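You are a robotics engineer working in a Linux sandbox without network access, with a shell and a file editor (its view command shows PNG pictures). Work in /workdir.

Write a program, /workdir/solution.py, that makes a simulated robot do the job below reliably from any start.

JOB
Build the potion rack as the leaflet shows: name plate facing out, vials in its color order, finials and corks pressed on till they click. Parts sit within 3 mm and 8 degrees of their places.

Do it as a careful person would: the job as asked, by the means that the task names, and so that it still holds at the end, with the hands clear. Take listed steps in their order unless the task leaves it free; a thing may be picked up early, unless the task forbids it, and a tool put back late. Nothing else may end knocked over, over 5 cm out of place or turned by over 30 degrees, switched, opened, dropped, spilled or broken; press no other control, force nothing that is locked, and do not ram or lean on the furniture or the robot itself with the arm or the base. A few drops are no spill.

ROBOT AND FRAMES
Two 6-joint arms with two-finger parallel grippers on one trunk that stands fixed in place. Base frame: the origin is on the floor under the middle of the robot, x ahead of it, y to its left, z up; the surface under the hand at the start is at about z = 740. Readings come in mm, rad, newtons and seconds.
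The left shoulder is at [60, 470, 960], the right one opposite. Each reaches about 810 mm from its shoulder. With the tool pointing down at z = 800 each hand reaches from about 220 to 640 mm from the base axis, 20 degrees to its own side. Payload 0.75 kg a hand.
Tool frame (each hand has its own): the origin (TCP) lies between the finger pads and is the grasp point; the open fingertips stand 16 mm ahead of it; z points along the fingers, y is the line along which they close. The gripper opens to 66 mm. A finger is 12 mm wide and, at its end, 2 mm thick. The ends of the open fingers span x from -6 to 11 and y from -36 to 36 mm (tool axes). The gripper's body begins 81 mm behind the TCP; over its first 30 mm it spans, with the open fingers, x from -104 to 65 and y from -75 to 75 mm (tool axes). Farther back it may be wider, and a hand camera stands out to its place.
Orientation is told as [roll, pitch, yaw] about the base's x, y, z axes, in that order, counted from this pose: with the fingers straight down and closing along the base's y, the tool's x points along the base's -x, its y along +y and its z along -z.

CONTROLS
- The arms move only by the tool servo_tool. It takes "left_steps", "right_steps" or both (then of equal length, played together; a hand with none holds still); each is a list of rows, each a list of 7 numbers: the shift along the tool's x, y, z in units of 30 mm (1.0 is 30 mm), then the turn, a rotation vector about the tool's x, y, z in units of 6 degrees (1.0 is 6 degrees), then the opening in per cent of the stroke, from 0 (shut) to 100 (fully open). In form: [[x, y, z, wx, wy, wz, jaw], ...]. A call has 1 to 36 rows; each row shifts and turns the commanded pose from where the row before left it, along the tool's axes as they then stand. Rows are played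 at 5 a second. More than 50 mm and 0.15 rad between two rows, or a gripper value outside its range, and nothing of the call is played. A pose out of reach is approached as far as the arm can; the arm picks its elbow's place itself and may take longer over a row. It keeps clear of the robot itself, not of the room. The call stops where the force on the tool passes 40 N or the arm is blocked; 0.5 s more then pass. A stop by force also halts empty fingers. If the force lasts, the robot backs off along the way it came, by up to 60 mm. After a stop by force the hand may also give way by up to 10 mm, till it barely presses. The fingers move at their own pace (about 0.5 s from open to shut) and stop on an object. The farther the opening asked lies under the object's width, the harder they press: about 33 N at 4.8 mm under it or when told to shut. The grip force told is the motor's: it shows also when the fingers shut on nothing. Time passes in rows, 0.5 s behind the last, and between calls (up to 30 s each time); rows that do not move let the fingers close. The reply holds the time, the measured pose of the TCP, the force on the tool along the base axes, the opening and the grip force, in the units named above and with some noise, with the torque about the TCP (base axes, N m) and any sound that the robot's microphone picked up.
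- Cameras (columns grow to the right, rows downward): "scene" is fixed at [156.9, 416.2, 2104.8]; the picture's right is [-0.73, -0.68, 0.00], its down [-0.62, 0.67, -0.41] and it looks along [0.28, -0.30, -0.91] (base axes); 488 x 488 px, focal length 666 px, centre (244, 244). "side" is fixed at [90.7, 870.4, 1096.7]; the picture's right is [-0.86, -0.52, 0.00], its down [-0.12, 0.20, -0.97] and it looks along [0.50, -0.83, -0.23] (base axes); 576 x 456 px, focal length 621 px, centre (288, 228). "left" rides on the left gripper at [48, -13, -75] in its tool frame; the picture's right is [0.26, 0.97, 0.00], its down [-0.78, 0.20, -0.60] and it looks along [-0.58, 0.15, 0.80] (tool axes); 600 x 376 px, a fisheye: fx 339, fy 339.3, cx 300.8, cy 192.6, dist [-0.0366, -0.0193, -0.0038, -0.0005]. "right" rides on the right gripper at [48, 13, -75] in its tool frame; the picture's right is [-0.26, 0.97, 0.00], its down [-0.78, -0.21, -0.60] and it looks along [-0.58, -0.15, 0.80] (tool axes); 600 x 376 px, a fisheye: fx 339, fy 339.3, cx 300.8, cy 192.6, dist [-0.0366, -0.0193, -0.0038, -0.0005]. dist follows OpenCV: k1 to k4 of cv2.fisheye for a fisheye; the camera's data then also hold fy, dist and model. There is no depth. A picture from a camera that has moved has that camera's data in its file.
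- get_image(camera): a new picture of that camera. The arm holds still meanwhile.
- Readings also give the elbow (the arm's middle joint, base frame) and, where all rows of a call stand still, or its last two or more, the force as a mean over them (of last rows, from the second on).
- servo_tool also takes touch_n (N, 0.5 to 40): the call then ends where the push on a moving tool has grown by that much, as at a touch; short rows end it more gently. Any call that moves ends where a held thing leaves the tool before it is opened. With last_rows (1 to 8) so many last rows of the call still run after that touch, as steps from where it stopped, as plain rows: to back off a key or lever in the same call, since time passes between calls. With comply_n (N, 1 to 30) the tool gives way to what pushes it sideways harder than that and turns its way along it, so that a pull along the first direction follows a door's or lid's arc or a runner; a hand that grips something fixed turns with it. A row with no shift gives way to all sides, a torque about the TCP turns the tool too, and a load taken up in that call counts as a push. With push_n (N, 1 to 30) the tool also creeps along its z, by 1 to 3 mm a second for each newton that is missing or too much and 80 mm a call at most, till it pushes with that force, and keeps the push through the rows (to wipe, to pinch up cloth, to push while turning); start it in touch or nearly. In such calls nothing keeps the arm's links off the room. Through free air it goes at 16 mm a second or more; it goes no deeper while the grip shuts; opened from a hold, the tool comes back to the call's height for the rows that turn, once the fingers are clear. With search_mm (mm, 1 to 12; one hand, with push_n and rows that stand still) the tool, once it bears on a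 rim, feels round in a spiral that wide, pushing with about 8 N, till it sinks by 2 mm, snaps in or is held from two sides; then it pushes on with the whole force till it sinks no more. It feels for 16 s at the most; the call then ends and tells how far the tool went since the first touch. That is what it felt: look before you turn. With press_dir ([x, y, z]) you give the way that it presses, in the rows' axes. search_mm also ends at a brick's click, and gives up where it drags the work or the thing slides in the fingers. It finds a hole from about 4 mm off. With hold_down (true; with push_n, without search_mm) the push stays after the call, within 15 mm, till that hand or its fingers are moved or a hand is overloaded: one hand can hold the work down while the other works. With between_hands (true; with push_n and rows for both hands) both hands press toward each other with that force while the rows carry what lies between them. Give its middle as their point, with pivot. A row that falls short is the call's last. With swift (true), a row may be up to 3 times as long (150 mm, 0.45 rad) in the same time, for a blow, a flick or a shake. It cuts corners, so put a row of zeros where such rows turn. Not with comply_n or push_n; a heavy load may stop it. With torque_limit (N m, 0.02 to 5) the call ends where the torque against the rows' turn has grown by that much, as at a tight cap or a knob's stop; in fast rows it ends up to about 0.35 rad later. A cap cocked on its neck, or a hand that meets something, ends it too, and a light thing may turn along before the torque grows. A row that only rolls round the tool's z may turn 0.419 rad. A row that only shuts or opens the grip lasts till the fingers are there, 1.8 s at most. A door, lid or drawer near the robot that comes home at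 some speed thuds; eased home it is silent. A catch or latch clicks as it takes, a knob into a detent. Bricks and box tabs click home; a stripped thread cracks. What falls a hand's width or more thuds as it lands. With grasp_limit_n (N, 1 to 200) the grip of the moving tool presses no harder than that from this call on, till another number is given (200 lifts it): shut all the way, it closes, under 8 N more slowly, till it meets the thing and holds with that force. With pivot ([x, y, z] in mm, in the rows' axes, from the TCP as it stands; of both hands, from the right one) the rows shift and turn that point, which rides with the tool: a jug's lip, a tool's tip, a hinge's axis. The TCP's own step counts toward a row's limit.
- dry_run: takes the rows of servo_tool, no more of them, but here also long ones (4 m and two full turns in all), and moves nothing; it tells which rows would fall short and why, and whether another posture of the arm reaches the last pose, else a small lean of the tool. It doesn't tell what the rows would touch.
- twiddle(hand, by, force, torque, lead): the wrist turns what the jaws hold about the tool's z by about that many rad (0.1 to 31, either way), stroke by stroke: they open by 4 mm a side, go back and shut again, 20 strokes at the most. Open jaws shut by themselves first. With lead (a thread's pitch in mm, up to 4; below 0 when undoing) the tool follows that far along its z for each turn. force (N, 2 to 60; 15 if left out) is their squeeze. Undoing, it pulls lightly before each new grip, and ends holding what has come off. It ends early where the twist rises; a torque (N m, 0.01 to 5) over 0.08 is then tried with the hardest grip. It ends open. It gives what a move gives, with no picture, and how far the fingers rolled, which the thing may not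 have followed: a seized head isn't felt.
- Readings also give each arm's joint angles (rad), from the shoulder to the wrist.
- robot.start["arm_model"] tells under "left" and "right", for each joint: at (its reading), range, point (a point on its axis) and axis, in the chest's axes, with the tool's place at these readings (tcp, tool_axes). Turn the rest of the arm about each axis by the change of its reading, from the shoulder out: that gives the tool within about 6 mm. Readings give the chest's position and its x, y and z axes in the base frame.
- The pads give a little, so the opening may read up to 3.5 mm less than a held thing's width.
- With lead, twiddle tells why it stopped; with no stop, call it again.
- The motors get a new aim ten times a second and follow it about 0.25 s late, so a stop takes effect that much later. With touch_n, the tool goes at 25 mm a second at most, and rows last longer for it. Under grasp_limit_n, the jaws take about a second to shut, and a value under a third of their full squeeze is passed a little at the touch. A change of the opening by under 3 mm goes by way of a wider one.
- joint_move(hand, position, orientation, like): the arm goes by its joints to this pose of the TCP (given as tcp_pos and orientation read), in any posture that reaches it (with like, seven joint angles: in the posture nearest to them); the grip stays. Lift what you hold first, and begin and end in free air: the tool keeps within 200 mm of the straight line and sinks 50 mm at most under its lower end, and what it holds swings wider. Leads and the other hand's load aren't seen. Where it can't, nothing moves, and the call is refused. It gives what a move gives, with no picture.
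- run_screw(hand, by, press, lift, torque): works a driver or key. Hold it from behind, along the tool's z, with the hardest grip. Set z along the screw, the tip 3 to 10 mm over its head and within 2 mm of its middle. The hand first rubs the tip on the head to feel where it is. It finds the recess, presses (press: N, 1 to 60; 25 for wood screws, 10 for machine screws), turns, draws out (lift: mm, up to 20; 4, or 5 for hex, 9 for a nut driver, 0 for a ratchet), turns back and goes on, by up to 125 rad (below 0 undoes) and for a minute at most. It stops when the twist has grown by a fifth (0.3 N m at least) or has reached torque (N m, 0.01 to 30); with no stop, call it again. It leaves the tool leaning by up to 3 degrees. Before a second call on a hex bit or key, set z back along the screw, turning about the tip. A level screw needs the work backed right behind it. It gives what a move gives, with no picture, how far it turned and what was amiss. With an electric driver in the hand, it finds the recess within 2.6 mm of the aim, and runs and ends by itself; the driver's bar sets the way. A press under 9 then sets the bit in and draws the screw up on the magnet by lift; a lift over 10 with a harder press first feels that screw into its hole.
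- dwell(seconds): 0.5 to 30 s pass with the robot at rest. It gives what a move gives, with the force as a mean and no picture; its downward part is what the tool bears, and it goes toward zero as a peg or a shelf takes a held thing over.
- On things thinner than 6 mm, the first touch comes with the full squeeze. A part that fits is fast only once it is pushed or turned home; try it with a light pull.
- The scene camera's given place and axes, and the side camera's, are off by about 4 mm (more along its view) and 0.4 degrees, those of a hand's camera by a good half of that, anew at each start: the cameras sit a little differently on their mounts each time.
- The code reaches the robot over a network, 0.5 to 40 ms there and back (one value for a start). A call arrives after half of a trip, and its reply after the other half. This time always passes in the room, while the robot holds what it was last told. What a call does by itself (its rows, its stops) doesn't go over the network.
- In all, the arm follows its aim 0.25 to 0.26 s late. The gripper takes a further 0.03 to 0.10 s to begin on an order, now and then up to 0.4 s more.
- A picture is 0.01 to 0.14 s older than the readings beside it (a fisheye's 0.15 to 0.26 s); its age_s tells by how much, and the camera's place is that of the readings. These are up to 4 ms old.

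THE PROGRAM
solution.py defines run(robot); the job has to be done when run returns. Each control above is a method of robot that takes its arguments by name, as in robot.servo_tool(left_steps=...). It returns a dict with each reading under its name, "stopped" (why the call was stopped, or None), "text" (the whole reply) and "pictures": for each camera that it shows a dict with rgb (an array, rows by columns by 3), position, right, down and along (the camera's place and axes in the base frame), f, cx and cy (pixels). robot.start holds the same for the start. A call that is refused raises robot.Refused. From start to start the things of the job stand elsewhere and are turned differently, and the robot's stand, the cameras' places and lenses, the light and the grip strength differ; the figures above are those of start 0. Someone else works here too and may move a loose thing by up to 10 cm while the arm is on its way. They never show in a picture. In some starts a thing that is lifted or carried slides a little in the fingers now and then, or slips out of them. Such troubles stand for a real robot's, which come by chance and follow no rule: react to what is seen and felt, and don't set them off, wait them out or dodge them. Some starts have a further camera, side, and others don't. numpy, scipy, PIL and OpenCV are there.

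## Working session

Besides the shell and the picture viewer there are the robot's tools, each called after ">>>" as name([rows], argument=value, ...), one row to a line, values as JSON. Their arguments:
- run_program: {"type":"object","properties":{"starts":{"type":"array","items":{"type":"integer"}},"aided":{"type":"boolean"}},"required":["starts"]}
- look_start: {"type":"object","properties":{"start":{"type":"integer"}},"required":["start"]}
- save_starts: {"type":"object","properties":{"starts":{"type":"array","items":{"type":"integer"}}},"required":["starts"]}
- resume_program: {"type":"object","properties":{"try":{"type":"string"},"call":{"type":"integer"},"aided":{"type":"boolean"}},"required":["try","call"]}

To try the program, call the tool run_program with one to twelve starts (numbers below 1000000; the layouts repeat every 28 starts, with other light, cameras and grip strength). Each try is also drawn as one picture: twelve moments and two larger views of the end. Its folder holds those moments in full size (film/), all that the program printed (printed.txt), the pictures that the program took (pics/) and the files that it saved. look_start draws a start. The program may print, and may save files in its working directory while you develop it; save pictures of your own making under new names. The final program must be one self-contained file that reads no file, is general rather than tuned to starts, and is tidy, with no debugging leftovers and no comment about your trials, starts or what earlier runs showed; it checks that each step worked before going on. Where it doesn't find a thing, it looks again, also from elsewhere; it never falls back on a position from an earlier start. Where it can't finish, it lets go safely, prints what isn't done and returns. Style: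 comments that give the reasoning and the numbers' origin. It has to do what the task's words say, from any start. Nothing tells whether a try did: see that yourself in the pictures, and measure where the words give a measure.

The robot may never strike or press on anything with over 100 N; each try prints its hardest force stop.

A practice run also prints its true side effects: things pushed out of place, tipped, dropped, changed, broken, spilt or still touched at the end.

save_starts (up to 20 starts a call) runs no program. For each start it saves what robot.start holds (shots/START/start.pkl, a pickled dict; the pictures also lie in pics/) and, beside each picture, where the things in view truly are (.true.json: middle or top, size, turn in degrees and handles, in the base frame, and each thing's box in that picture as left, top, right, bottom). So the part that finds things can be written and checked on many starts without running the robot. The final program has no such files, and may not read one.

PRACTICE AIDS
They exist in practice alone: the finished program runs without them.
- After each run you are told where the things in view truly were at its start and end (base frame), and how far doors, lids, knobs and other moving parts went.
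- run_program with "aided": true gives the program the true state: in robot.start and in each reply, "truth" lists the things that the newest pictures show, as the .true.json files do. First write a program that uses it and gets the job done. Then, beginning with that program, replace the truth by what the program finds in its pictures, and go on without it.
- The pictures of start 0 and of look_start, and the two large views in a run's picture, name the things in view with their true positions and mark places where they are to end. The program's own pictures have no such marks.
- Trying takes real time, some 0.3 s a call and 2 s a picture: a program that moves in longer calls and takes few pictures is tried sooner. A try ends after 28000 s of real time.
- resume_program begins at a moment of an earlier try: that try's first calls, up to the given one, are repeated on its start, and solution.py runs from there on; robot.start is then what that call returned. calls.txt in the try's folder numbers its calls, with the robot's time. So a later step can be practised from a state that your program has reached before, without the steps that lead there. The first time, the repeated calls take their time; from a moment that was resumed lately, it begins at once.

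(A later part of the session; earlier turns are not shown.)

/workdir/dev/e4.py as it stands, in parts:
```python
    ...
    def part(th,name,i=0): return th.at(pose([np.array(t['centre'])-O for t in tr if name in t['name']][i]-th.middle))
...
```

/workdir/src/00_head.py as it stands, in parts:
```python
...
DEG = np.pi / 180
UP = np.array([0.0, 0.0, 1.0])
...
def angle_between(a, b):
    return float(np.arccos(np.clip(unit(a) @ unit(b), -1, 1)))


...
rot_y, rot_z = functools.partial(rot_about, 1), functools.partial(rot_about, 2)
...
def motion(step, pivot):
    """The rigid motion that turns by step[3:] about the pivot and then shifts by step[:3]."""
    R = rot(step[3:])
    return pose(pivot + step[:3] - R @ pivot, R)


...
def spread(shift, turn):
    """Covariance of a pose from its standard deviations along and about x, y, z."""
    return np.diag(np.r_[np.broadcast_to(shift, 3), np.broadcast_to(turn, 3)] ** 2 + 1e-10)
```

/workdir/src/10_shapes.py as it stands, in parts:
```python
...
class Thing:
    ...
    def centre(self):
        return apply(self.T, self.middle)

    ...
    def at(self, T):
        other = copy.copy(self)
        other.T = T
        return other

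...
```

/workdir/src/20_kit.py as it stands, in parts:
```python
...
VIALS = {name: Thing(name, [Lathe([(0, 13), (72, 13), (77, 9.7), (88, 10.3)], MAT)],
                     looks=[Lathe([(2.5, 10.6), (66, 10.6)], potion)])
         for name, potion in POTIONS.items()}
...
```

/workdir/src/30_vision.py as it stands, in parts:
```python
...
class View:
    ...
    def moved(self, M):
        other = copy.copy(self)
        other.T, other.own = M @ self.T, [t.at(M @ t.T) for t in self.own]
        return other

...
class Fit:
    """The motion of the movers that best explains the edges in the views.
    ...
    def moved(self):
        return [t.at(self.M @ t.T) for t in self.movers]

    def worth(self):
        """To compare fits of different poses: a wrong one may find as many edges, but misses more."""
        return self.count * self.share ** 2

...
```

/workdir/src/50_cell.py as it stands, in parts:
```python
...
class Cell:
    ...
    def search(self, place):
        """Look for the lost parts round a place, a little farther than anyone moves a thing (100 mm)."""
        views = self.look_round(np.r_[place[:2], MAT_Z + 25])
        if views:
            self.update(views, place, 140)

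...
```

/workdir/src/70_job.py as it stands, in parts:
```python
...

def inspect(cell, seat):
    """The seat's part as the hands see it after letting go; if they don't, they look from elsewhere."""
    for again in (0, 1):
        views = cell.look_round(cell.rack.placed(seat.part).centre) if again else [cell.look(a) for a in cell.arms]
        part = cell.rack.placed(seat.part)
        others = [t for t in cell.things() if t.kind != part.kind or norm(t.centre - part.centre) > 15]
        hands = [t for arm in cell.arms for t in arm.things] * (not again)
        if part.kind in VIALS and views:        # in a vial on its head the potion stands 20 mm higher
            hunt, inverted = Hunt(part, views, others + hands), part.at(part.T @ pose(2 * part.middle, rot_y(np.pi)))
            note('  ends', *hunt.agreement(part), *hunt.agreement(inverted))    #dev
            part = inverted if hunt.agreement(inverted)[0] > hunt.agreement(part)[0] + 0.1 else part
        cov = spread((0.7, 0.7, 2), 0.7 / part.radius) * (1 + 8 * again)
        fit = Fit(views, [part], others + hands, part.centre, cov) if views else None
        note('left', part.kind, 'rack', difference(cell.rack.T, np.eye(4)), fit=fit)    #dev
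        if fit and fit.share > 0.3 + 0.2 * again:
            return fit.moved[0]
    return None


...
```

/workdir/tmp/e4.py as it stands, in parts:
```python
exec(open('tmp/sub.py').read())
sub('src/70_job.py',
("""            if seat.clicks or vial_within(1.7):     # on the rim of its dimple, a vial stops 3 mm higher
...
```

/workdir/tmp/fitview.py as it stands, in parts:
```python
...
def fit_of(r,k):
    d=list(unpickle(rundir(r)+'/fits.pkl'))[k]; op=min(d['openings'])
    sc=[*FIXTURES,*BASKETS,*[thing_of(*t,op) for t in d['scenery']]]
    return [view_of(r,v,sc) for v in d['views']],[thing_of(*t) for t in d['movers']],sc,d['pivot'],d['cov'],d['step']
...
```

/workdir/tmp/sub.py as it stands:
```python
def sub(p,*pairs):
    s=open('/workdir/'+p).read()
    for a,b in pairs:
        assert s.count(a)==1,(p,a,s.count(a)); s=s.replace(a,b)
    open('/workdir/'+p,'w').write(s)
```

```bash
cd /workdir; cat tmp/fitview.py; cat tmp/t136.py; grep -n -E 'def |^class ' src/30_vision.py src/50_cell.py
```

```text
exec(open('/workdir/tmp/lib.py').read())
def unpickle(f):
    f=open(f,'rb')
    while True:
        try: yield pickle.load(f)
        except (EOFError,pickle.UnpicklingError): return
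def rundir(r): return glob.glob(f'/workdir/runs/{r}*')[0]
def thing_of(kind,T,opening=66):
    K={**KINDS,'bar':BASE,'leaflet':LEAFLET,'trunk':TRUNK,'limb':LIMB}
    return (fingers(opening) if kind=='fingers' else hand(round(opening)) if kind=='hand' else K[kind]).at(T)
@functools.cache
def picmap(r):
    N=[e['n'] for e in unpickle(rundir(r)+'/calls.pkl') if e['name']=='get_image']; P=sorted((f for f in glob.glob(rundir(r)+'/pics/*.png') if '/000_' not in f),key=lambda f:int(f.split('/')[-1].split('_')[0]))
    if len(N)!=len(P): print('pics',len(N),len(P))
    return dict(zip(N[::-1],P[::-1]))
def picfile(r,n): return picmap(r)[n]
def view_of(r,d,things=()):
    f=picfile(r,d['n']); p=json.load(open(f[:-3]+'json')); p['rgb']=cv2.imread(f)[...,::-1]
    v=View(p); v.T=d['T']; v.own=[thing_of(k,T,d['opening']) for k,T in d['own']]; v.n=d['n']; v.side=d['side']; v.balance([*FIXTURES,*things]); return v
def fit_of(r,k):
    d=list(unpickle(rundir(r)+'/fits.pkl'))[k]; op=min(d['openings'])
    sc=[*FIXTURES,*BASKETS,*[thing_of(*t,op) for t in d['scenery']]]
    return [view_of(r,v,sc) for v in d['views']],[thing_of(*t) for t in d['movers']],sc,d['pivot'],d['cov'],d['step']
def tiles(r,k,half=55,px=400,refit=True):
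    V,M,S,p,cov,step=fit_of(r,k); f=Fit(V,M,S,p,cov); out=[]
    if not refit: f.step=step
    c=apply(f.M,M[0].centre)
    for v in V:
        im,proj=crop(v,c,half,px); im=(255*(im/255)**.8).astype(np.uint8)
        g=copy.copy(f); g.views=[v]; keep=f.step.copy(); g.refine(1.0)
        if hasattr(g,'found'):
            P=v.eye+v.rays(g.pixels)*100
            for q,ok in zip(proj(P),g.found): cv2.circle(im,tuple(np.rint(q).astype(int)),1,(0,255,0) if ok else (0,0,255),-1)
        cv2.putText(im,f'#{k} {v.n}{v.side[0]} {g.share:.2f}',(3,14),0,.45,(0,255,255)); out.append(im)
    return out
def sheet(T,cols=4):
    T=T+[np.zeros_like(T[0])]*(-len(T)%cols); return np.vstack([np.hstack(T[i:i+cols]) for i in range(0,len(T),cols)])
if __name__=='__main__':
    T=[t for k in sys.argv[3:] for t in tiles(sys.argv[1],int(k),float(sys.argv[2]))]; cv2.imwrite('/workdir/tmp/a.png',sheet(T,min(4,len(T))))
exec(open('/workdir/tmp/t130.py').read().split("if __name__")[0])
r='029_start173'; cell,V,rest=survey_replay(r)
N=lambda f:int(os.path.basename(f).split('_')[0])
cell.rack.built=[s.part for k,S in STEPS.items() for s in S if k not in('purple vial','corks','blue vial','green vial')]
cell.loose=[p for p in cell.loose if p.kind in('cork','blue','purple')]; W={}; seat=STEPS['green vial'][0]
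for f in rest:
    if 455<N(f)<700:
        arm=cell.arms['right' in os.path.basename(f)]; cell.robot.f=f; cell.rack.pushed(); v=arm.look(cell.rack,[*cell.furniture,*cell.loose]); v.f=f; W[N(f)]=v
        part=cell.rack.placed(seat.part); o=[]
        for kind in('green','yellow'):
            part=cell.rack.placed(STEPS[kind+' vial'][0].part)
            fit=Fit([v],[part],[t for t in cell.things() if t.kind!=kind],part.centre,spread((.7,.7,2),.7/part.radius)); d=difference(fit.moved[0].T,part.T)
            o.append('%s sh %.2f n %3d %5.1f %5.1f %5.1f'%(kind[0],fit.share,fit.count,*d[:3]))
        print(os.path.basename(f)[:5],v.sure,'eye',v.eye.round(),'rack',cell.rack.T[:2,3].round(1),*o,flush=True)
pickle.dump(([(n,v.f,v.T,v.gains) for n,v in W.items()],cell.rack.T),open('/workdir/tmp/w173.pkl','wb'))
src/30_vision.py:10:def interpolate(image, pixels):
src/30_vision.py:16:class View:
src/30_vision.py:19:    def __init__(self, picture):
src/30_vision.py:34:    def eye(self):
src/30_vision.py:38:    def colours(self):
src/30_vision.py:41:    def moved(self, M):
src/30_vision.py:46:    def project(self, points):
src/30_vision.py:52:    def rays(self, pixels):
src/30_vision.py:58:    def inside(self, pixels, border=3):
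src/30_vision.py:62:    def sample(self, pixels):
src/30_vision.py:65:    def balance(self, things, gains=np.ones(3)):
src/30_vision.py:81:def probe(view, movers, scenery, pivot, reach):
src/30_vision.py:129:class Fit:
src/30_vision.py:136:    def __init__(self, views, movers, scenery, pivot, cov):
src/30_vision.py:152:    def M(self):
src/30_vision.py:156:    def moved(self):
src/30_vision.py:159:    def worth(self):
src/30_vision.py:163:    def look(self, reach):
src/30_vision.py:167:    def search(self, reach, scale):
src/30_vision.py:190:    def refine(self, window):
src/30_vision.py:213:def careful_fit(views, guesses, scenery, pivot, margin):
src/30_vision.py:220:def find_board(picture):
src/30_vision.py:228:    def plan(x, y):
src/50_cell.py:17:def hand_shell(opening):
src/50_cell.py:23:def slack(part):
src/50_cell.py:28:def room(tools, opening, things, far, load=None):
src/50_cell.py:41:def sight_info(sight):
src/50_cell.py:46:def mirrored(arm, x, y, z, heading, tilt):
src/50_cell.py:50:class Rack:
src/50_cell.py:54:    def __init__(self):
src/50_cell.py:57:    def placed(self, part):
src/50_cell.py:61:    def base(self):
src/50_cell.py:65:    def things(self):
src/50_cell.py:68:    def pushed(self):
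src/50_cell.py:72:class Cell:
src/50_cell.py:77:    def __init__(self, robot):
src/50_cell.py:86:    def locate(self):
src/50_cell.py:98:    def things(self, *without):
src/50_cell.py:101:    def look(self, arm):
src/50_cell.py:106:    def apart(self, arm, q):
src/50_cell.py:116:    def route(self, arm, T, opening, descend=True):
src/50_cell.py:121:        def rooms(q):
src/50_cell.py:145:    def passes(self, arm, path):
src/50_cell.py:150:    def travel(self, arm, route, jaw):
src/50_cell.py:156:    def move(self, arm, T, jaw=None, descend=True):
src/50_cell.py:167:    def rise(self, arm, more=0.0):
src/50_cell.py:171:    def park(self, arm):
src/50_cell.py:179:    def vantage(self, arm, points, doubt, distances=(230, 290)):
src/50_cell.py:209:    def survey(self):
src/50_cell.py:228:    def look_round(self, place):
src/50_cell.py:242:    def search(self, place):
src/50_cell.py:248:    def lose(self, part):
src/50_cell.py:252:    def missing(self, part, views):
src/50_cell.py:257:    def update(self, views, around=None, within=np.inf):
```

```bash
cd /workdir; cat src/30_vision.py | sed -n 78,220p; sed -n 175,300p src/50_cell.py
```

```text
        self.gains, self.rgb = gains, self.rgb * np.float32(gains)


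def probe(view, movers, scenery, pivot, reach):
    """Look across each visible edge of the movers for the change of colour that belongs there.

    Returns for each edge point: how it moves (px) with the movers' shift and turn, and how well
    the picture fits (about 1 for a full edge) at every half pixel up to `reach` to both sides.
    """
    samples = []
    for thing in movers:
        for shape in thing.looks:
            s = shape.edges(apply(inverse(thing.T), view.eye))
            samples.append(np.c_[apply(thing.T, s[:, :3]), s[:, 3:] @ thing.T[:3, :3].T])
    samples = np.vstack(samples)
    samples = samples[view.inside(view.project(samples[:, :3]))]
    things = [*movers, *scenery, *view.own]
    sight = samples[:, :3] - view.eye
    samples = samples[trace(things, view.eye, unit(sight))[0] > norm(sight) - 2]
    points, pixels = samples[:, :3], view.project(samples[:, :3])
    # Samples that crowd into the same two pixels would count the same evidence again.
    first = np.unique(np.rint(pixels / 2) @ (1, 1000), return_index=True)[1]
    points, pixels = points[first], pixels[first]
    along = unit(view.project(points + 0.1 * samples[first, 3:]) - pixels)
    across = np.c_[-along[:, 1], along[:, 0]]
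    sides = pixels + np.array([-2.2, -0.3, 0.3, 2.2])[:, None, None] * across
    _, colours, which = trace(things, view.eye, view.rays(sides.reshape(-1, 2)))
    colours, which = np.minimum(colours, 255 * view.gains).reshape(4, -1, 3), which.reshape(4, -1)
    step = colours[2] - colours[1]
    # Keep edges that are strong, the more so if only the shading makes them, and that stand alone:
    # the lens blurs two within 2 px into one.
    keep = norm(step) > np.where(which[1] == which[2], 48, 25)
    keep &= np.maximum(norm(colours[0] - colours[1]), norm(colours[2] - colours[3])) < 0.4 * norm(step)
    points, pixels, along, across, step = (a[keep] for a in (points, pixels, along, across, step))
    offsets = np.arange(-reach - 1, reach + 1.1, 0.5)
    if not keep.any():
        return np.zeros((0, 6)), np.zeros((0, len(offsets) - 4)), np.zeros(0), pixels
    path = pixels[:, None] + offsets[:, None] * across[:, None]
    seen = sum(view.sample(path + side * along[:, None]) for side in (-1.2, 0, 1.2)) / 3
    change = seen[:, 4:] - seen[:, :-4]
    match = np.einsum('ijk,ik->ij', change, unit(step))
    match *= np.clip((match / (norm(change) + 2) - 0.4) * 5, 0, 1) * view.inside(path[:, 2:-2], 1)
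    # The blur leaves about half of a step within 2 px; shadows dim both sides alike.
    light = np.clip(seen.mean((1, 2)) / colours[1:3, keep].mean((0, 2)), 0.4, 1)
    match /= (0.5 * np.minimum(norm(step), 110) * light)[:, None]
    gradient = np.stack([((view.project(points + 0.05 * e) - pixels) * across).sum(1) / 0.05 for e in np.eye(3)], 1)
    # Edges show 0.18 px inside their darker side.
    bias = -0.18 * np.sign(step.sum(1))
    return np.c_[gradient, np.cross(points - pivot, gradient)], match, bias, pixels


class Fit:
    """The motion of the movers that best explains the edges in the views.

    cov is how far they may be off, as shift and turn about the pivot. Afterwards M is the motion,
    share the part of the edge points that were found, and info what the edges tell of the pose.
    """

    def __init__(self, views, movers, scenery, pivot, cov):
        self.views, self.movers, self.scenery, self.pivot = views, movers, scenery, np.asarray(pivot, float)
        self.cov, self.prior = cov, np.linalg.inv(cov)
        self.step, self.info, self.share, self.count = np.zeros(6), np.zeros((6, 6)), 0.0, 0
        slopes = self.look(1)[0]
        if len(slopes) < 6:
            return
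        doubt = np.percentile(norm(slopes @ np.linalg.cholesky(cov)), 80)
        reach = 2.5 * doubt
        while reach > 4:
            self.search(int(min(reach, 70)) + 2, reach / (2.5 * doubt))
            reach = min(reach, 70) / 3
        for window in (2.0, 1.2, 1.0):
            self.refine(window)

    @property
    def M(self):
        return motion(self.step, self.pivot)

    @property
    def moved(self):
        return [t.at(self.M @ t.T) for t in self.movers]

    def worth(self):
        """To compare fits of different poses: a wrong one may find as many edges, but misses more."""
        return self.count * self.share ** 2

    def look(self, reach):
        found = [probe(v, self.moved, self.scenery, self.pivot + self.step[:3], reach) for v in self.views]
        return [np.concatenate(column) for column in zip(*found)]

    def search(self, reach, scale):
        """A random search that narrows round its best poses, on ever less blurred matches."""
        slopes, match = self.look(reach)[:2]
        if len(slopes) < 6:
            return
        rng = np.random.default_rng(0)
        some = rng.permutation(len(slopes))[:350]
        slopes, match = slopes[some].astype(np.float32), np.minimum(match[some], 0.7).astype(np.float32)
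        root = np.linalg.cholesky(self.cov).T * scale
        trials = np.vstack([np.zeros(6), rng.standard_normal((int(60 * reach), 6)) @ root])
        for blur in np.maximum(reach / np.array([5, 8, 13, 20]), 1):
            soft = cv2.GaussianBlur(cv2.dilate(match, np.ones((1, int(blur) | 1), np.uint8)), (0, 1), blur)
            soft[:, [0, -1]] = 0
            index = np.clip(2 * (trials.astype(np.float32) @ slopes.T + reach) + 0.5, 0, soft.shape[1] - 1)
            total = trials + self.step
            score = (soft[np.arange(len(soft)), index.astype(int)].sum(1)
                     - 0.002 * len(soft) * ((total @ self.prior) * total).sum(1))
            best = trials[np.argsort(-score)[:30]]
            noise = rng.standard_normal((600, 30)) @ (best - best.mean(0)) / 9
            noise += rng.standard_normal((600, 6)) @ root / 20
            trials = np.vstack([best, best[rng.integers(0, 30, 600)] + noise])
        self.step = self.step + trials[0]

    def refine(self, window):
        """Least squares on the nearest strong edge of each point, with strays weighted down."""
        slopes, match, bias, self.pixels = self.look(5)
        if len(slopes) < 6:
            self.share = self.count = 0
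            return
        offsets = np.arange(-4.5, 4.6, 0.5)
        left, mid, right = match[:, :-2], match[:, 1:-1], match[:, 2:]
        peaks = np.where((mid >= left) & (mid > right) & (mid > 0.15), np.minimum(mid, 1), 0)
        i, j = np.arange(len(mid)), (peaks * np.exp(-0.5 * (offsets / (1.5 * window)) ** 2)).argmax(1)
        bend = np.minimum(left[i, j] - 2 * mid[i, j] + right[i, j], -1e-6)
        gap = offsets[j] + np.clip(0.25 * (left[i, j] - right[i, j]) / bend, -0.5, 0.5) - bias
        change = np.zeros(6)
        for _ in range(6):
            # Neighbouring points err alike, so each counts as if it were good to 1 px only.
            weight = np.minimum(2 * peaks[i, j], 1) / (1 + ((gap - slopes @ change) / window) ** 2) ** 2
            self.info = slopes.T @ (weight[:, None] * slopes)
            change = np.linalg.solve(self.info + self.prior, slopes.T @ (weight * gap) - self.prior @ self.step)
        self.step = self.step + change
        self.found = (peaks[i, j] > 0) & (abs(gap - slopes @ change) < 1.2)
        self.count, self.share = int(self.found.sum()), float(self.found.mean())


def careful_fit(views, guesses, scenery, pivot, margin):
    """The fit of a part from the first guess (pose and cov), unless a later, bolder one finds clearly
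    more edges: those more easily catch on wrong ones."""
    fits = [Fit(views, [part], scenery, pivot, cov) for part, cov in guesses]
    return functools.reduce(lambda best, fit: fit if fit.count > margin * best.count + 4 else best, fits)


def find_board(picture):
        self.travel(arm, route, FULL_OPENING)

    # Looking

    def vantage(self, arm, points, doubt, distances=(230, 290)):
        """Take the arm to where a picture tells most of the points' place, whose covariance is `doubt`."""
        R = pointing(*np.meshgrid(np.arange(-180, 180, 15) * DEG, np.array([0, 15, 30]) * DEG)).reshape(-1, 3, 3)
        camera, target = turned(R) @ arm.nominal_mount, points.mean(0)
        sight = camera[:, :3, :3] @ unit((0, -0.1, 1))          # over the picture's middle, off the fingers
        q = arm.joints(np.vstack([pose(target - d * sight - camera[:, :3, 3], R) for d in distances]))
        q = np.vstack([arm.q, q[reserve(q) > 0.03]])
        good = room(arm.tool(q), FULL_OPENING, self.things(), 20) >= 20
        q = q[good & (self.apart(arm, q) > ARM_ROOM + 15)]
        blinds = [t for t in (*self.things(), *arm.other.things) if t.kind == 'hand' or t.distance(target) > 1]
        costs = []
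        for joints in q:
            camera = arm.tool(joints) @ arm.nominal_mount
            rays, at = points - camera[:3, 3], apply(inverse(camera), target)
            shown = np.mean(trace(blinds, camera[:3, 3], unit(rays))[0] > norm(rays) - 3)
            shown *= abs(at[0]) < 0.6 * at[2] and -0.4 * at[2] < at[1] < 0.2 * at[2]
            left = np.linalg.inv(np.linalg.inv(doubt) + sight_info(rays.mean(0)) * shown ** 2)
            costs.append(np.log(np.diag(left) @ (1, 1, 0.3)) + 0.25 * abs(joints - arm.q).max() ** 0.5
                         if shown else np.inf)
        for k in np.argsort(costs)[:12]:
            if np.isinf(costs[k]):
                break
            if (q[k] == arm.q).all():
                return True
            route = self.route(arm, arm.tool(q[k]), FULL_OPENING)
            if route and self.passes(arm, route[0]):
                self.travel(arm, route, FULL_OPENING)
                return True
        return False

    def survey(self):
        """Look over the whole place with both hands, each time from somewhat other places.
        This also teaches the arms their errors."""
        views, scatter = [], np.random.default_rng(self.surveys).uniform(-1, 1, (len(SURVEY), 5)) * (self.surveys > 0)
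        self.surveys += 1
        self.park(self.arms[1])
        for arm in self.arms:
            for k, place in enumerate(SURVEY + scatter * (40, 50, 10, 30, 8)):
                with contextlib.suppress(Setback):      # the other places make up for one that is barred
                    self.move(arm, mirrored(arm, *place), FULL_OPENING)
                views.append(self.look(arm))
                if k < 3:
                    arm.learn_mount(views[-1])
        if self.surveys == 1:
            scene = View(self.robot.get_image(camera='scene')['pictures']['scene']).moved(self.base)
            scene.balance(self.things())
            self.furniture.append(find_leaflet([*views, scene]))
        self.update(views)

    def look_round(self, place):
        """Views of a place from three sides."""
        views, info = [], np.eye(3) / 10
        points = place + circle_samples(0 * UP, 40, 8)[:, :3]
        for arm in sorted(self.arms, key=lambda arm: -arm.sign * place[1]):
            if len(views) < 3 and arm.other.things[0].distance(points).min() < 250:
                self.park(arm.other)
            while len(views) < 3 and self.vantage(arm, points, np.linalg.inv(info), distances=(260, 330)):
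                if views and norm(views[-1].eye - apply(arm.tool(), arm.nominal_mount[:3, 3])) < 20:
                    break
                views.append(self.look(arm))
                info += sight_info(points.mean(0) - views[-1].eye)
        return views

    def search(self, place):
        """Look for the lost parts round a place, a little farther than anyone moves a thing (100 mm)."""
        views = self.look_round(np.r_[place[:2], MAT_Z + 25])
        if views:
            self.update(views, place, 140)

    def lose(self, part):
        self.loose.remove(part)
        self.lost.append(part)

    def missing(self, part, views):
        """Whether the views show that a round part is no longer where it was."""
        agreement, seen = Hunt(part, views, self.things(part)).agreement(part)
        return seen > 0.5 and agreement < 0.1

    def update(self, views, around=None, within=np.inf):
        """Strike off the loose parts that the views show to be gone, and look for all that are lost."""
        for part in list(self.loose):
            if part.kind in ROUND and (around is None or norm(part.centre - around) < within) \
                    and self.missing(part, views):
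                self.lose(part)
        for part in [p for p in self.lost if p.kind not in ROUND]:
            found = find_block(part, views, self.things(), around, within)
            if found:
                self.lost.remove(part)
                self.loose.append(found)
        wanted = [ROUND[part.kind] for part in self.lost if part.kind in ROUND]
        for part in find_parts(wanted, views, self.things(), around, within):
            self.lost.remove(min((p for p in self.lost if p.kind == part.kind),
                                 key=lambda p: norm(p.centre - part.centre)))
            self.loose.append(part)
```

```bash
cd /workdir; export OMP_NUM_THREADS=1; timeout 200 python3 tmp/fitview.py 032_start222 55 38 && cp tmp/a.png tmp/a1.png; timeout 200 python3 tmp/fitview.py 032_start223 55 42 && cp tmp/a.png tmp/a2.png; python3 -c "
import cv2,numpy as np
cv2.imwrite('tmp/a.png',np.hstack([cv2.imread('tmp/a1.png'),cv2.imread('tmp/a2.png')]))"
```

```text
(no output)
```

View /workdir/tmp/a.png

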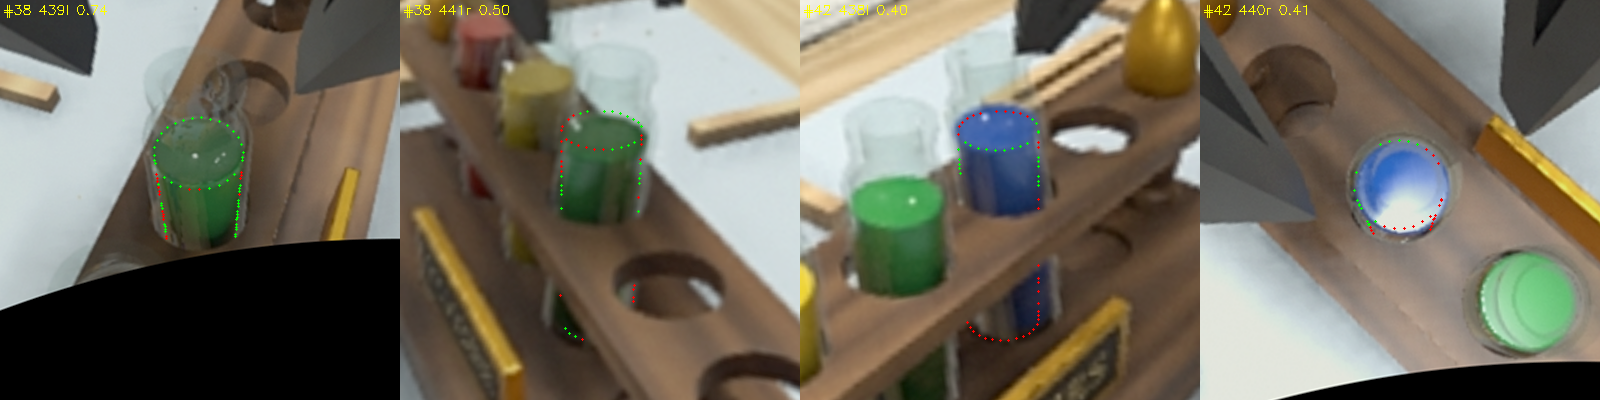

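```bash
cd /workdir; cat > tmp/t150.py <<'E'
exec(open('/workdir/tmp/fitview.py').read().split("if __name__")[0])
import re
rows=[]
for r in sorted(glob.glob('/workdir/runs/02[68]_start*')+glob.glob('/workdir/runs/032_start*')):
    for l in open(r+'/log.txt'):
        m=re.search(r' left (red|yellow|green|blue|purple) rack.*fit#(\d+) .*share (\S+) .*est-true \[(.*)\] tilt (\d+)',l)
        if m: rows.append((os.path.basename(r),int(m[2]),m[1],float(m[3]),m[4],int(m[5])))
rows.sort(key=lambda r:(-r[5],r[3]))
half=int(sys.argv[1])
for r,k,kind,share,et,tilt in rows[half:int(sys.argv[2]):2]:
    V,M,S,p,cov,step=fit_of(r,k); part=M[0]; t=time.time()
    f0=Fit(V,M,S,p,cov); hole=part.T[:3,3]+44*UP
    c2=spread((.5,.5,1),2*DEG)
    fs=[Fit(V,[part.at(motion(np.r_[0,0,2,6*DEG*rot_z(a)[0]],hole)@part.T)],S,hole,c2) for a in np.arange(8)*np.pi/4]
    f1=max(fs,key=Fit.worth)
    def d(f): q=f.moved[0]; return 'sh %.2f n %3d w %4.1f z %4.1f tilt %3.1f'%(f.share,f.count,f.worth(),q.T[2,3]-part.T[2,3],angle_between(q.axis,UP)/DEG)
    print(r[4:],kind[:3],'true',tilt,'|',d(f0),'|',d(f1),'| ratio %.2f %.1fs'%(f1.worth()/f0.worth(),time.time()-t),flush=True)
E
export OMP_NUM_THREADS=1; (timeout 400 python3 tmp/t150.py 0 70 > tmp/o0.txt 2>&1 &  timeout 400 python3 tmp/t150.py 1 70 > tmp/o1.txt 2>&1; wait); cat tmp/o0.txt tmp/o1.txt | sort -k4,4nr -k26,26nr | head -72
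```

```text
  File "/workdir/tmp/t150.py", line 7, in <module>
  File "/workdir/tmp/t150.py", line 7, in <module>
                       ^^
                       ^^
    if m: rows.append((os.path.basename(r),int(m[2]),m[1],float(m[3]),m[4],int(m[5])))
    if m: rows.append((os.path.basename(r),int(m[2]),m[1],float(m[3]),m[4],int(m[5])))
NameError: name 'os' is not defined. Did you forget to import 'os'?
NameError: name 'os' is not defined. Did you forget to import 'os'?
Traceback (most recent call last):
Traceback (most recent call last):
```

```bash
cd /workdir; sed -i 's/^import re$/import re,os/' tmp/t150.py; export OMP_NUM_THREADS=1; (timeout 400 python3 tmp/t150.py 0 60 > tmp/o0.txt 2>&1 &  timeout 400 python3 tmp/t150.py 1 60 > tmp/o1.txt 2>&1; wait); cat tmp/o0.txt tmp/o1.txt | sort -k4,4nr -k29,29nr | head -36
```

```text
start201 red true 8 | sh 0.49 n  46 w 11.0 z  2.5 tilt 1.6 | sh 0.70 n  66 w 32.5 z  2.4 tilt 7.3 | ratio 2.95 0.9s
start223 blu true 6 | sh 0.41 n  35 w  5.9 z  0.6 tilt 1.3 | sh 0.76 n  69 w 39.7 z  2.9 tilt 7.3 | ratio 6.68 1.0s
start222 gre true 6 | sh 0.59 n  70 w 24.6 z  3.3 tilt 1.4 | sh 0.60 n  73 w 26.6 z  2.5 tilt 5.7 | ratio 1.08 1.0s
start209 yel true 5 | sh 0.54 n  71 w 20.5 z  2.9 tilt 2.5 | sh 0.73 n  83 w 44.0 z  3.1 tilt 5.0 | ratio 2.14 1.0s
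start166 blu true 5 | sh 0.66 n  55 w 24.2 z  2.2 tilt 1.6 | sh 0.79 n  70 w 43.3 z  3.0 tilt 6.9 | ratio 1.79 1.0s
start206 red true 1 | sh 0.71 n  60 w 29.9 z -0.4 tilt 0.5 | sh 0.73 n  59 w 31.3 z -0.1 tilt 1.6 | ratio 1.05 0.9s
start222 pur true 1 | sh 0.77 n  64 w 38.1 z -1.0 tilt 0.2 | sh 0.76 n  64 w 37.2 z -0.7 tilt 3.0 | ratio 0.98 0.8s
start149 red true 1 | sh 0.77 n  69 w 40.6 z -0.2 tilt 0.6 | sh 0.74 n  68 w 37.1 z  0.1 tilt 0.5 | ratio 0.92 0.8s
start142 gre true 0 | sh 0.59 n  55 w 18.8 z -1.1 tilt 0.6 | sh 0.75 n  71 w 39.7 z  1.5 tilt 5.8 | ratio 2.11 1.0s
start223 gre true 0 | sh 0.63 n  60 w 23.9 z -1.1 tilt 0.6 | sh 0.80 n  78 w 50.4 z -0.0 tilt 2.9 | ratio 2.11 1.1s
start204 blu true 0 | sh 0.66 n  52 w 22.5 z -0.6 tilt 0.5 | sh 0.80 n  66 w 42.8 z  0.0 tilt 2.4 | ratio 1.90 0.9s
start211 yel true 0 | sh 0.57 n  54 w 17.4 z -0.2 tilt 0.7 | sh 0.69 n  66 w 31.9 z  0.2 tilt 3.3 | ratio 1.83 1.1s
start165 blu true 0 | sh 0.58 n  55 w 18.4 z -0.9 tilt 0.4 | sh 0.73 n  62 w 33.0 z -0.6 tilt 2.7 | ratio 1.79 1.0s
start199 yel true 0 | sh 0.66 n  56 w 24.3 z -0.6 tilt 0.7 | sh 0.80 n  68 w 43.5 z -0.1 tilt 2.9 | ratio 1.79 1.0s
start167 gre true 0 | sh 0.55 n  57 w 17.1 z -0.6 tilt 0.6 | sh 0.67 n  66 w 29.3 z -0.0 tilt 3.6 | ratio 1.71 0.9s
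start199 gre true 0 | sh 0.57 n  48 w 15.7 z -1.4 tilt 0.2 | sh 0.70 n  55 w 26.7 z  0.1 tilt 2.2 | ratio 1.70 1.1s
start222 blu true 0 | sh 0.60 n  50 w 18.1 z -0.2 tilt 0.6 | sh 0.71 n  61 w 30.7 z  0.2 tilt 2.3 | ratio 1.69 1.0s
start141 pur true 0 | sh 0.56 n  49 w 15.5 z -0.8 tilt 1.0 | sh 0.65 n  59 w 24.8 z  0.3 tilt 3.9 | ratio 1.60 0.8s
start142 blu true 0 | sh 0.65 n  51 w 21.8 z -0.4 tilt 0.6 | sh 0.75 n  60 w 33.8 z  0.1 tilt 1.7 | ratio 1.55 1.1s
start141 gre true 0 | sh 0.68 n  58 w 27.0 z -0.8 tilt 0.6 | sh 0.78 n  69 w 41.5 z  0.2 tilt 2.5 | ratio 1.54 1.1s
start149 pur true 0 | sh 0.59 n  52 w 18.2 z -0.7 tilt 0.2 | sh 0.68 n  60 w 27.9 z  0.5 tilt 5.3 | ratio 1.54 1.0s
start141 yel true 0 | sh 0.65 n  55 w 23.0 z -0.1 tilt 0.8 | sh 0.73 n  63 w 33.8 z  0.7 tilt 3.3 | ratio 1.47 1.0s
start201 gre true 0 | sh 0.57 n  35 w 11.5 z -0.4 tilt 0.2 | sh 0.62 n  43 w 16.7 z  0.1 tilt 5.0 | ratio 1.45 0.9s
start221 yel true 0 | sh 0.59 n  54 w 19.0 z -0.9 tilt 0.8 | sh 0.66 n  63 w 27.1 z -0.8 tilt 2.0 | ratio 1.43 1.0s
start220 gre true 0 | sh 0.65 n  59 w 24.8 z -0.7 tilt 0.7 | sh 0.69 n  72 w 34.5 z  0.1 tilt 4.5 | ratio 1.39 1.0s
start159 red true 0 | sh 0.63 n  65 w 25.9 z -0.2 tilt 0.3 | sh 0.71 n  71 w 35.8 z  0.5 tilt 0.7 | ratio 1.38 1.0s
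start211 gre true 0 | sh 0.68 n  55 w 25.4 z -0.6 tilt 0.3 | sh 0.73 n  65 w 34.7 z -0.2 tilt 3.9 | ratio 1.37 1.0s
start219 blu true 0 | sh 0.69 n  55 w 26.0 z -0.3 tilt 0.5 | sh 0.74 n  64 w 35.4 z  0.0 tilt 2.2 | ratio 1.36 1.0s
start204 gre true 0 | sh 0.59 n  59 w 20.5 z -1.2 tilt 0.5 | sh 0.65 n  64 w 27.3 z  0.1 tilt 3.6 | ratio 1.33 0.9s
start167 blu true 0 | sh 0.65 n  58 w 24.6 z -0.1 tilt 0.8 | sh 0.70 n  67 w 32.6 z  0.3 tilt 2.2 | ratio 1.32 1.0s
start159 blu true 0 | sh 0.65 n  66 w 28.2 z -0.2 tilt 0.4 | sh 0.72 n  70 w 36.5 z -0.0 tilt 3.4 | ratio 1.29 1.1s
start211 blu true 0 | sh 0.68 n  67 w 31.3 z -0.6 tilt 0.8 | sh 0.76 n  71 w 40.5 z -0.4 tilt 2.3 | ratio 1.29 1.0s
start204 pur true 0 | sh 0.63 n  52 w 20.4 z -0.4 tilt 0.5 | sh 0.66 n  60 w 26.1 z  0.0 tilt 2.3 | ratio 1.28 1.1s
start159 yel true 0 | sh 0.66 n  60 w 26.1 z -0.7 tilt 0.6 | sh 0.71 n  65 w 32.4 z -0.2 tilt 4.2 | ratio 1.24 1.1s
start167 red true 0 | sh 0.66 n  54 w 23.4 z -0.5 tilt 0.4 | sh 0.71 n  58 w 29.0 z -0.2 tilt 0.8 | ratio 1.24 1.0s
start221 pur true 0 | sh 0.58 n  55 w 18.4 z -0.4 tilt 0.7 | sh 0.61 n  60 w 22.5 z  0.6 tilt 2.8 | ratio 1.22 1.1s
```

```bash
cd /workdir; grep -v -E 'look|TEXT' runs/032_start223/log.txt | awk '/== PLAN cork/{p=1} p' | grep -E 'PLAN|SETBACK|left cork' | cut -c1-150 | head -24; grep -v -E 'look|TEXT' runs/032_start223/log.txt | awk '/== PLAN cork/{p=1} p' | grep -B45 -m1 SETBACK | cut -c1-150 | head -30
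```

```text
  44    67 == PLAN cork [63.8 -39.9 763.0] tilt 0 right cost 0.5 pick [64.3 -39.6 777.5] h34 t14 put [-113.4 -138.0 777.5] h0 t14 spot 5.3s
  59   113 == PLAN plate [90.0 -205.0 771.0] tilt 0 right cost 0.2 pick [90.0 -209.1 788.5] h90 t7 put [-40.0 -4.2 796.0] h90 t7 SEAT 3.9s
  91   163 == PLAN post [-119.0 202.2 784.0] tilt 0 left cost 0.0 pick [-117.0 204.5 792.0] h-108 t0 put [3.9 122.1 799.0] h98 t0 SEAT 2.9s
 130   228 == PLAN post [-126.3 -0.9 784.0] tilt 0 right cost 0.0 pick [-126.9 -3.9 792.0] h-108 t0 put [3.1 -122.9 799.0] h37 t0 SEAT 3.0s
 163   286 == PLAN rail [120.0 25.0 765.0] tilt 0 left cost 6.2 pick [120.6 144.0 779.7] h0 t14 put [2.0 119.9 824.7] h0 t15 SEAT 2.8s
 207   351 == PLAN finial [-98.2 -67.6 766.5] tilt 0 right cost 0.0 pick [-96.2 -65.3 774.0] h-108 t0 put [0.9 -123.9 837.0] h77 t0 SEAT 3.7s
 239   404 == PLAN finial [-20.1 -241.4 766.5] tilt 0 right cost 3.6 pick [-18.1 -239.2 774.0] h-108 t0 put [-111.0 -30.0 774.0] h0 t0 spot 4.3s
 254   440 == PLAN finial [-110.6 -30.3 766.5] tilt 0 left cost 0.1 pick [-109.1 -26.5 773.5] h-108 t7 put [1.5 127.5 836.5] h-93 t7 SEAT 2.7s
 282   487 == PLAN red [-117.4 48.5 795.0] tilt 0 left cost 0.1 pick [-120.1 45.4 822.5] h49 t7 put [0.7 91.4 837.5] h-81 t7 SEAT 2.0s
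 314   558 == PLAN yellow [-189.5 30.7 784.0] tilt 0 left cost 0.5 pick [-189.2 31.1 812.5] h49 t14 put [0.6 42.8 838.5] h-66 t15 SEAT 1.8s
 343   614 == PLAN green [-90.8 356.2 784.0] tilt 0 left cost 1.9 pick [-91.2 355.7 812.5] h49 t22 put [0.2 0.9 838.5] h-71 t22 SEAT 2.0s
 374   674 == PLAN blue [164.6 296.9 794.0] tilt 0 left cost 3.8 pick [161.5 299.7 821.5] h-40 t7 put [-110.4 2.1 822.5] h-150 t7 spot 4.0s
 393   716 == PLAN blue [-113.7 -0.3 795.0] tilt 0 right cost 0.1 pick [-117.0 -2.8 822.5] h37 t7 put [-0.8 -46.6 837.5] h70 t7 SEAT 2.2s
 440   804 == PLAN purple [-154.0 346.1 784.0] tilt 0 left cost 3.5 pick [-152.0 348.4 812.0] h-108 t0 put [-111.0 0.0 823.0] h0 t0 spot 5.1s
 458   846 == PLAN purple [-113.8 -0.4 795.0] tilt 0 right cost 0.0 pick [-116.9 -1.2 823.0] h14 t0 put [2.6 -82.3 838.0] h38 t0 SEAT 2.2s
 488   902 == PLAN cork [-173.5 -213.6 752.0] tilt 0 right cost 0.6 pick [-171.6 -211.3 772.5] h-108 t0 put [-1.2 -87.6 876.5] h35 t0 SEAT 4.1s
 512   951 left cork rack [0.8 1.1 0.0 | 0.0 -0.0 -0.1] fit#50 [510, 512] share 0.69 n 33 [-0.8 0.4 -0.9 | -0.8 -1.9 -0.0] | est-true [-0.2 -0.6 0.1] 
 512   951 == PLAN cork [-114.2 -139.3 763.0] tilt 0 right cost 0.7 pick [-110.2 -139.9 783.1] h171 t7 put [-3.1 -43.7 876.0] h24 t7 SEAT 2.9s
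 597  1078 !! SETBACK the cork doesn't go in
 612  1116 == PLAN cork [-112.3 1.4 763.0] tilt 0 left cost 0.7 pick [-108.4 2.7 783.1] h-162 t7 put [-1.2 91.3 876.0] h-62 t7 SEAT 3.0s
 645  1170 left cork rack [0.8 1.0 0.0 | -0.0 -0.0 -0.2] fit#63 [643, 645] share 0.83 n 38 [-0.4 0.1 -1.0 | -0.2 -0.1 -0.0] | est-true [0.6 0.1 -0.0] 
 645  1170 == PLAN cork [144.8 -263.6 763.0] tilt 0 right cost 0.8 pick [142.1 -266.7 783.0] h49 t7 put [-0.6 -46.0 876.0] h72 t7 SEAT 1.7s
 733  1287 !! SETBACK the cork doesn't go in
 749  1327 == PLAN cork [-113.6 0.5 763.0] tilt 0 right cost 1.0 pick [-113.9 -1.3 783.8] h-96 t7 put [1.4 -39.9 876.8] h37 t7 SEAT 1.8s
 512   951 left cork rack [0.8 1.1 0.0 | 0.0 -0.0 -0.1] fit#50 [510, 512] share 0.69 n 33 [-0.8 0.4 -0.9 | -0.8 -1.9 -0.0] | est-true [-0.2 -0.6 0.1] 
 512   951 == PLAN cork [-114.2 -139.3 763.0] tilt 0 right cost 0.7 pick [-110.2 -139.9 783.1] h171 t7 put [-3.1 -43.7 876.0] h24 t7 SEAT 2.9s
 516   966 confirm cork fit#51 [516] share 0.76 n 22 [0.0 -0.3 0.0 | 0.0 0.0 0.0] | est-true [-0.2 -0.6 0.0] tilt 0
 517   969 at [0.4 -0.2 0.4 | -0.1 0.2 0.0]
 518   970 gripped 19.20 | est-true [-0.0 -0.5 -0.2] tilt 0
 526   991 measure cork 2 fit#52 [523, 526] share 0.82 n 47 [-0.1 -0.2 0.4 | 0.5 -0.5 0.0] in hand [1.1 0.1 31.2]
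 526   991 is [-0.3 -0.2 22.7 | 0.6 -0.8 -0.0] rack [0.8 1.2 0.0 | 0.0 -0.0 -0.2] | est-true [-0.8 -0.1 0.7] tilt 1
 531   998 hover [-0.4 0.3 0.8 | 0.3 -0.3 -0.1]
 532   999 stuck [-0.0 0.6 2.5] [-1.6 -1.1 4.9]
 533  1001 dip [0.6 0.9 2.8] [-5.6 -7.0 2.7] False
 538  1005 measure cork 2 fit#53 [535, 538] share 0.71 n 42 [-0.5 -0.1 0.0 | 0.6 -1.4 0.0] in hand [0.4 0.3 32.4]
 538  1005 is [0.5 1.1 12.7 | 0.9 -1.5 -0.0] rack [0.8 1.6 0.0 | 0.0 -0.0 -0.2] | est-true [-1.2 -0.5 0.7] tilt 1
 540  1009 hover [-0.1 0.3 0.0 | -0.1 -0.0 -1.2]
 541  1011 stuck [1.5 1.3 2.1] [-4.1 -4.0 5.7]
 542  1013 dip [1.9 1.8 2.2] [-2.0 -1.6 5.0] False
 546  1015 measure cork 2 fit#54 [544, 546] share 0.71 n 40 [0.6 0.0 0.1 | -0.6 1.6 -0.0] in hand [0.2 0.2 32.4]
 546  1015 is [1.7 1.4 12.3 | -0.7 1.3 0.0] rack [0.9 1.8 0.0 | 0.0 -0.0 -0.2] | est-true [-0.2 0.4 0.3] tilt 2
 552  1023 hover [-0.1 -0.4 0.9 | 0.1 -0.2 0.0]
 553  1024 stuck [0.9 1.7 2.4] [2.0 1.5 4.1]
 554  1026 dip [0.9 2.0 2.2] [0.6 0.3 7.3] False
 558  1029 measure cork 2 fit#55 [556, 558] share 0.69 n 43 [-0.8 -0.2 0.6 | 0.7 -1.6 0.0] in hand [0.4 0.0 31.5]
 558  1029 is [0.8 2.3 12.7 | 0.6 -1.5 -0.0] rack [0.9 1.5 0.0 | 0.0 -0.0 -0.2] | est-true [-0.8 -0.4 0.7] tilt 1
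 560  1033 hover [-0.1 0.4 -0.4 | -0.1 0.1 -0.2]
 561  1034 stuck [1.6 2.2 2.6] [-3.4 -3.1 7.3]
 562  1036 dip [2.6 2.4 2.4] [1.3 0.3 7.3] False
 566  1038 measure cork 2 fit#56 [564, 566] share 0.74 n 40 [1.2 0.2 -0.4 | -1.6 4.0 -0.0] in hand [-0.1 0.2 31.9]
 566  1038 is [2.0 1.8 12.1 | -1.7 3.5 0.0] rack [0.9 1.7 0.0 | 0.0 -0.0 -0.1] | est-true [-0.6 -0.2 0.0] tilt 4
 568  1043 hover [-0.5 0.2 0.2 | 0.1 0.1 0.3]
 569  1044 stuck [0.4 1.7 2.1] [-5.2 -5.3 6.2]
 570  1046 dip [0.1 1.4 2.2] [-5.1 -6.5 4.2] False
```

```bash
cd /workdir; cat tmp/o0.txt tmp/o1.txt | awk '$4==0{print $23, $25}' | sort -n | tail -8 | tr '\n' ';'; echo; sed -n '/^def rescue/,/^def /p' src/60_plan.py; sed -n '/^def plan(/,$p' src/60_plan.py
```

```text
z tilt;z tilt;z tilt;z tilt;z tilt;z tilt;z tilt;z tilt;
def rescue(cell, coming):
    """A leg that takes a part away from the rack early, if the rack will be in the hand's way when it is due.
    `coming` are the parts that are yet to be built onto the rack, in their order."""
    for part in cell.loose:
        due = max((k for k, other in enumerate(coming) if other.kind == part.kind), default=-1)
        if part.kind in ROUND and part.kind != coming[0].kind and cell.rack.base.distance(part.centre) < 100:
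            things, shadow = cell.things(*cell.loose), [cell.rack.placed(other) for other in coming[:due + 1]]
            now, then = (Site(cell, part, t).costs.min() for t in (things, things + shadow))
            leg = then > now + REGRASP and aside(cell, part, shadow)
            if leg and leg.site.costs.min() + REGRASP < then:
                return leg
    return None


def clearing(cell, part, seats, cost):
def plan(cell, parts, seats):
    """The next leg on the way of one of these like parts to one of the seats, if there is a way."""
    legs = sorted((cheapest(cell, part, seats, direct=True) for part in parts), key=lambda leg: leg.cost)
    for leg in legs:
        if leg.cost > REGRASP + 1:
            leg = cheapest(cell, leg.part, seats)
        if leg.cost > 2 * REGRASP:
            leg = clearing(cell, leg.part, seats, leg.cost) or leg
        if np.isfinite(leg.cost):
            return leg
    return None
```

```bash
cd /workdir; grep -c "the cork doesn't go in" runs/0[123]*_start*/log.txt runs/029*/printed.txt 2>/dev/null | grep -v ':0' ; cp -r src src_bak9; cat > tmp/e1.py <<'E'
exec(open('tmp/sub.py').read())
sub('src/70_job.py',
('''        fit = Fit(views, [part], others + hands, part.centre, cov) if views else None
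''','''        fit = Fit(views, [part], others + hands, part.centre, cov) if views else None
        if fit and part.kind in VIALS:
            fit = max([fit, *on_rim(views, part, others + hands)], key=Fit.worth)
'''),
('''def inspect(cell, seat):
''','''def on_rim(views, vial, scenery):
    """Fits of a vial that has missed its dimple: it stands 2 to 3 mm high, and leans in the rail's hole
    by 5 to 8 degrees. A fit that sinks back to the vial's place is left out."""
    hole = np.r_[vial.centre[:2], RAIL_Z]
    leans = [motion(np.r_[2 * UP, 6 * DEG * rot_z(a * DEG)[0]], hole) for a in range(0, 360, 45)]
    best = max((Fit(views, [vial.at(M @ vial.T)], scenery, hole, spread((0.5, 0.5, 1), 2 * DEG)) for M in leans),
               key=Fit.worth)
    return [best] * int(best.moved[0].T[2, 3] > vial.T[2, 3] + 1.6)


def inspect(cell, seat):
'''))
E
grep -n -E "806|809|BASE_Z *=|RAIL *=" src/*.py | cut -c1-170
```

```text
runs/016_start3/log.txt:1
runs/017_start13/log.txt:4
runs/017_start14/log.txt:4
runs/021_start109/log.txt:2
runs/021_start94/log.txt:3
runs/032_start222/log.txt:13
runs/032_start223/log.txt:15
src/20_kit.py:24:TABLE_Z, MAT_Z, BASE_Z = 740.0, 751.0, 769.0
src/20_kit.py:62:RAIL = Thing('rail', [Block((-22, 22), (-140, 140), (0, 8), WALNUT,
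src/70_job.py:17:    'rail': [Seat(RAIL.at(pose((0, 0, 806))), [Gate(18, tip=(0, y, 0), roll=-2.2 * DEG) for y in POST_Y],
```

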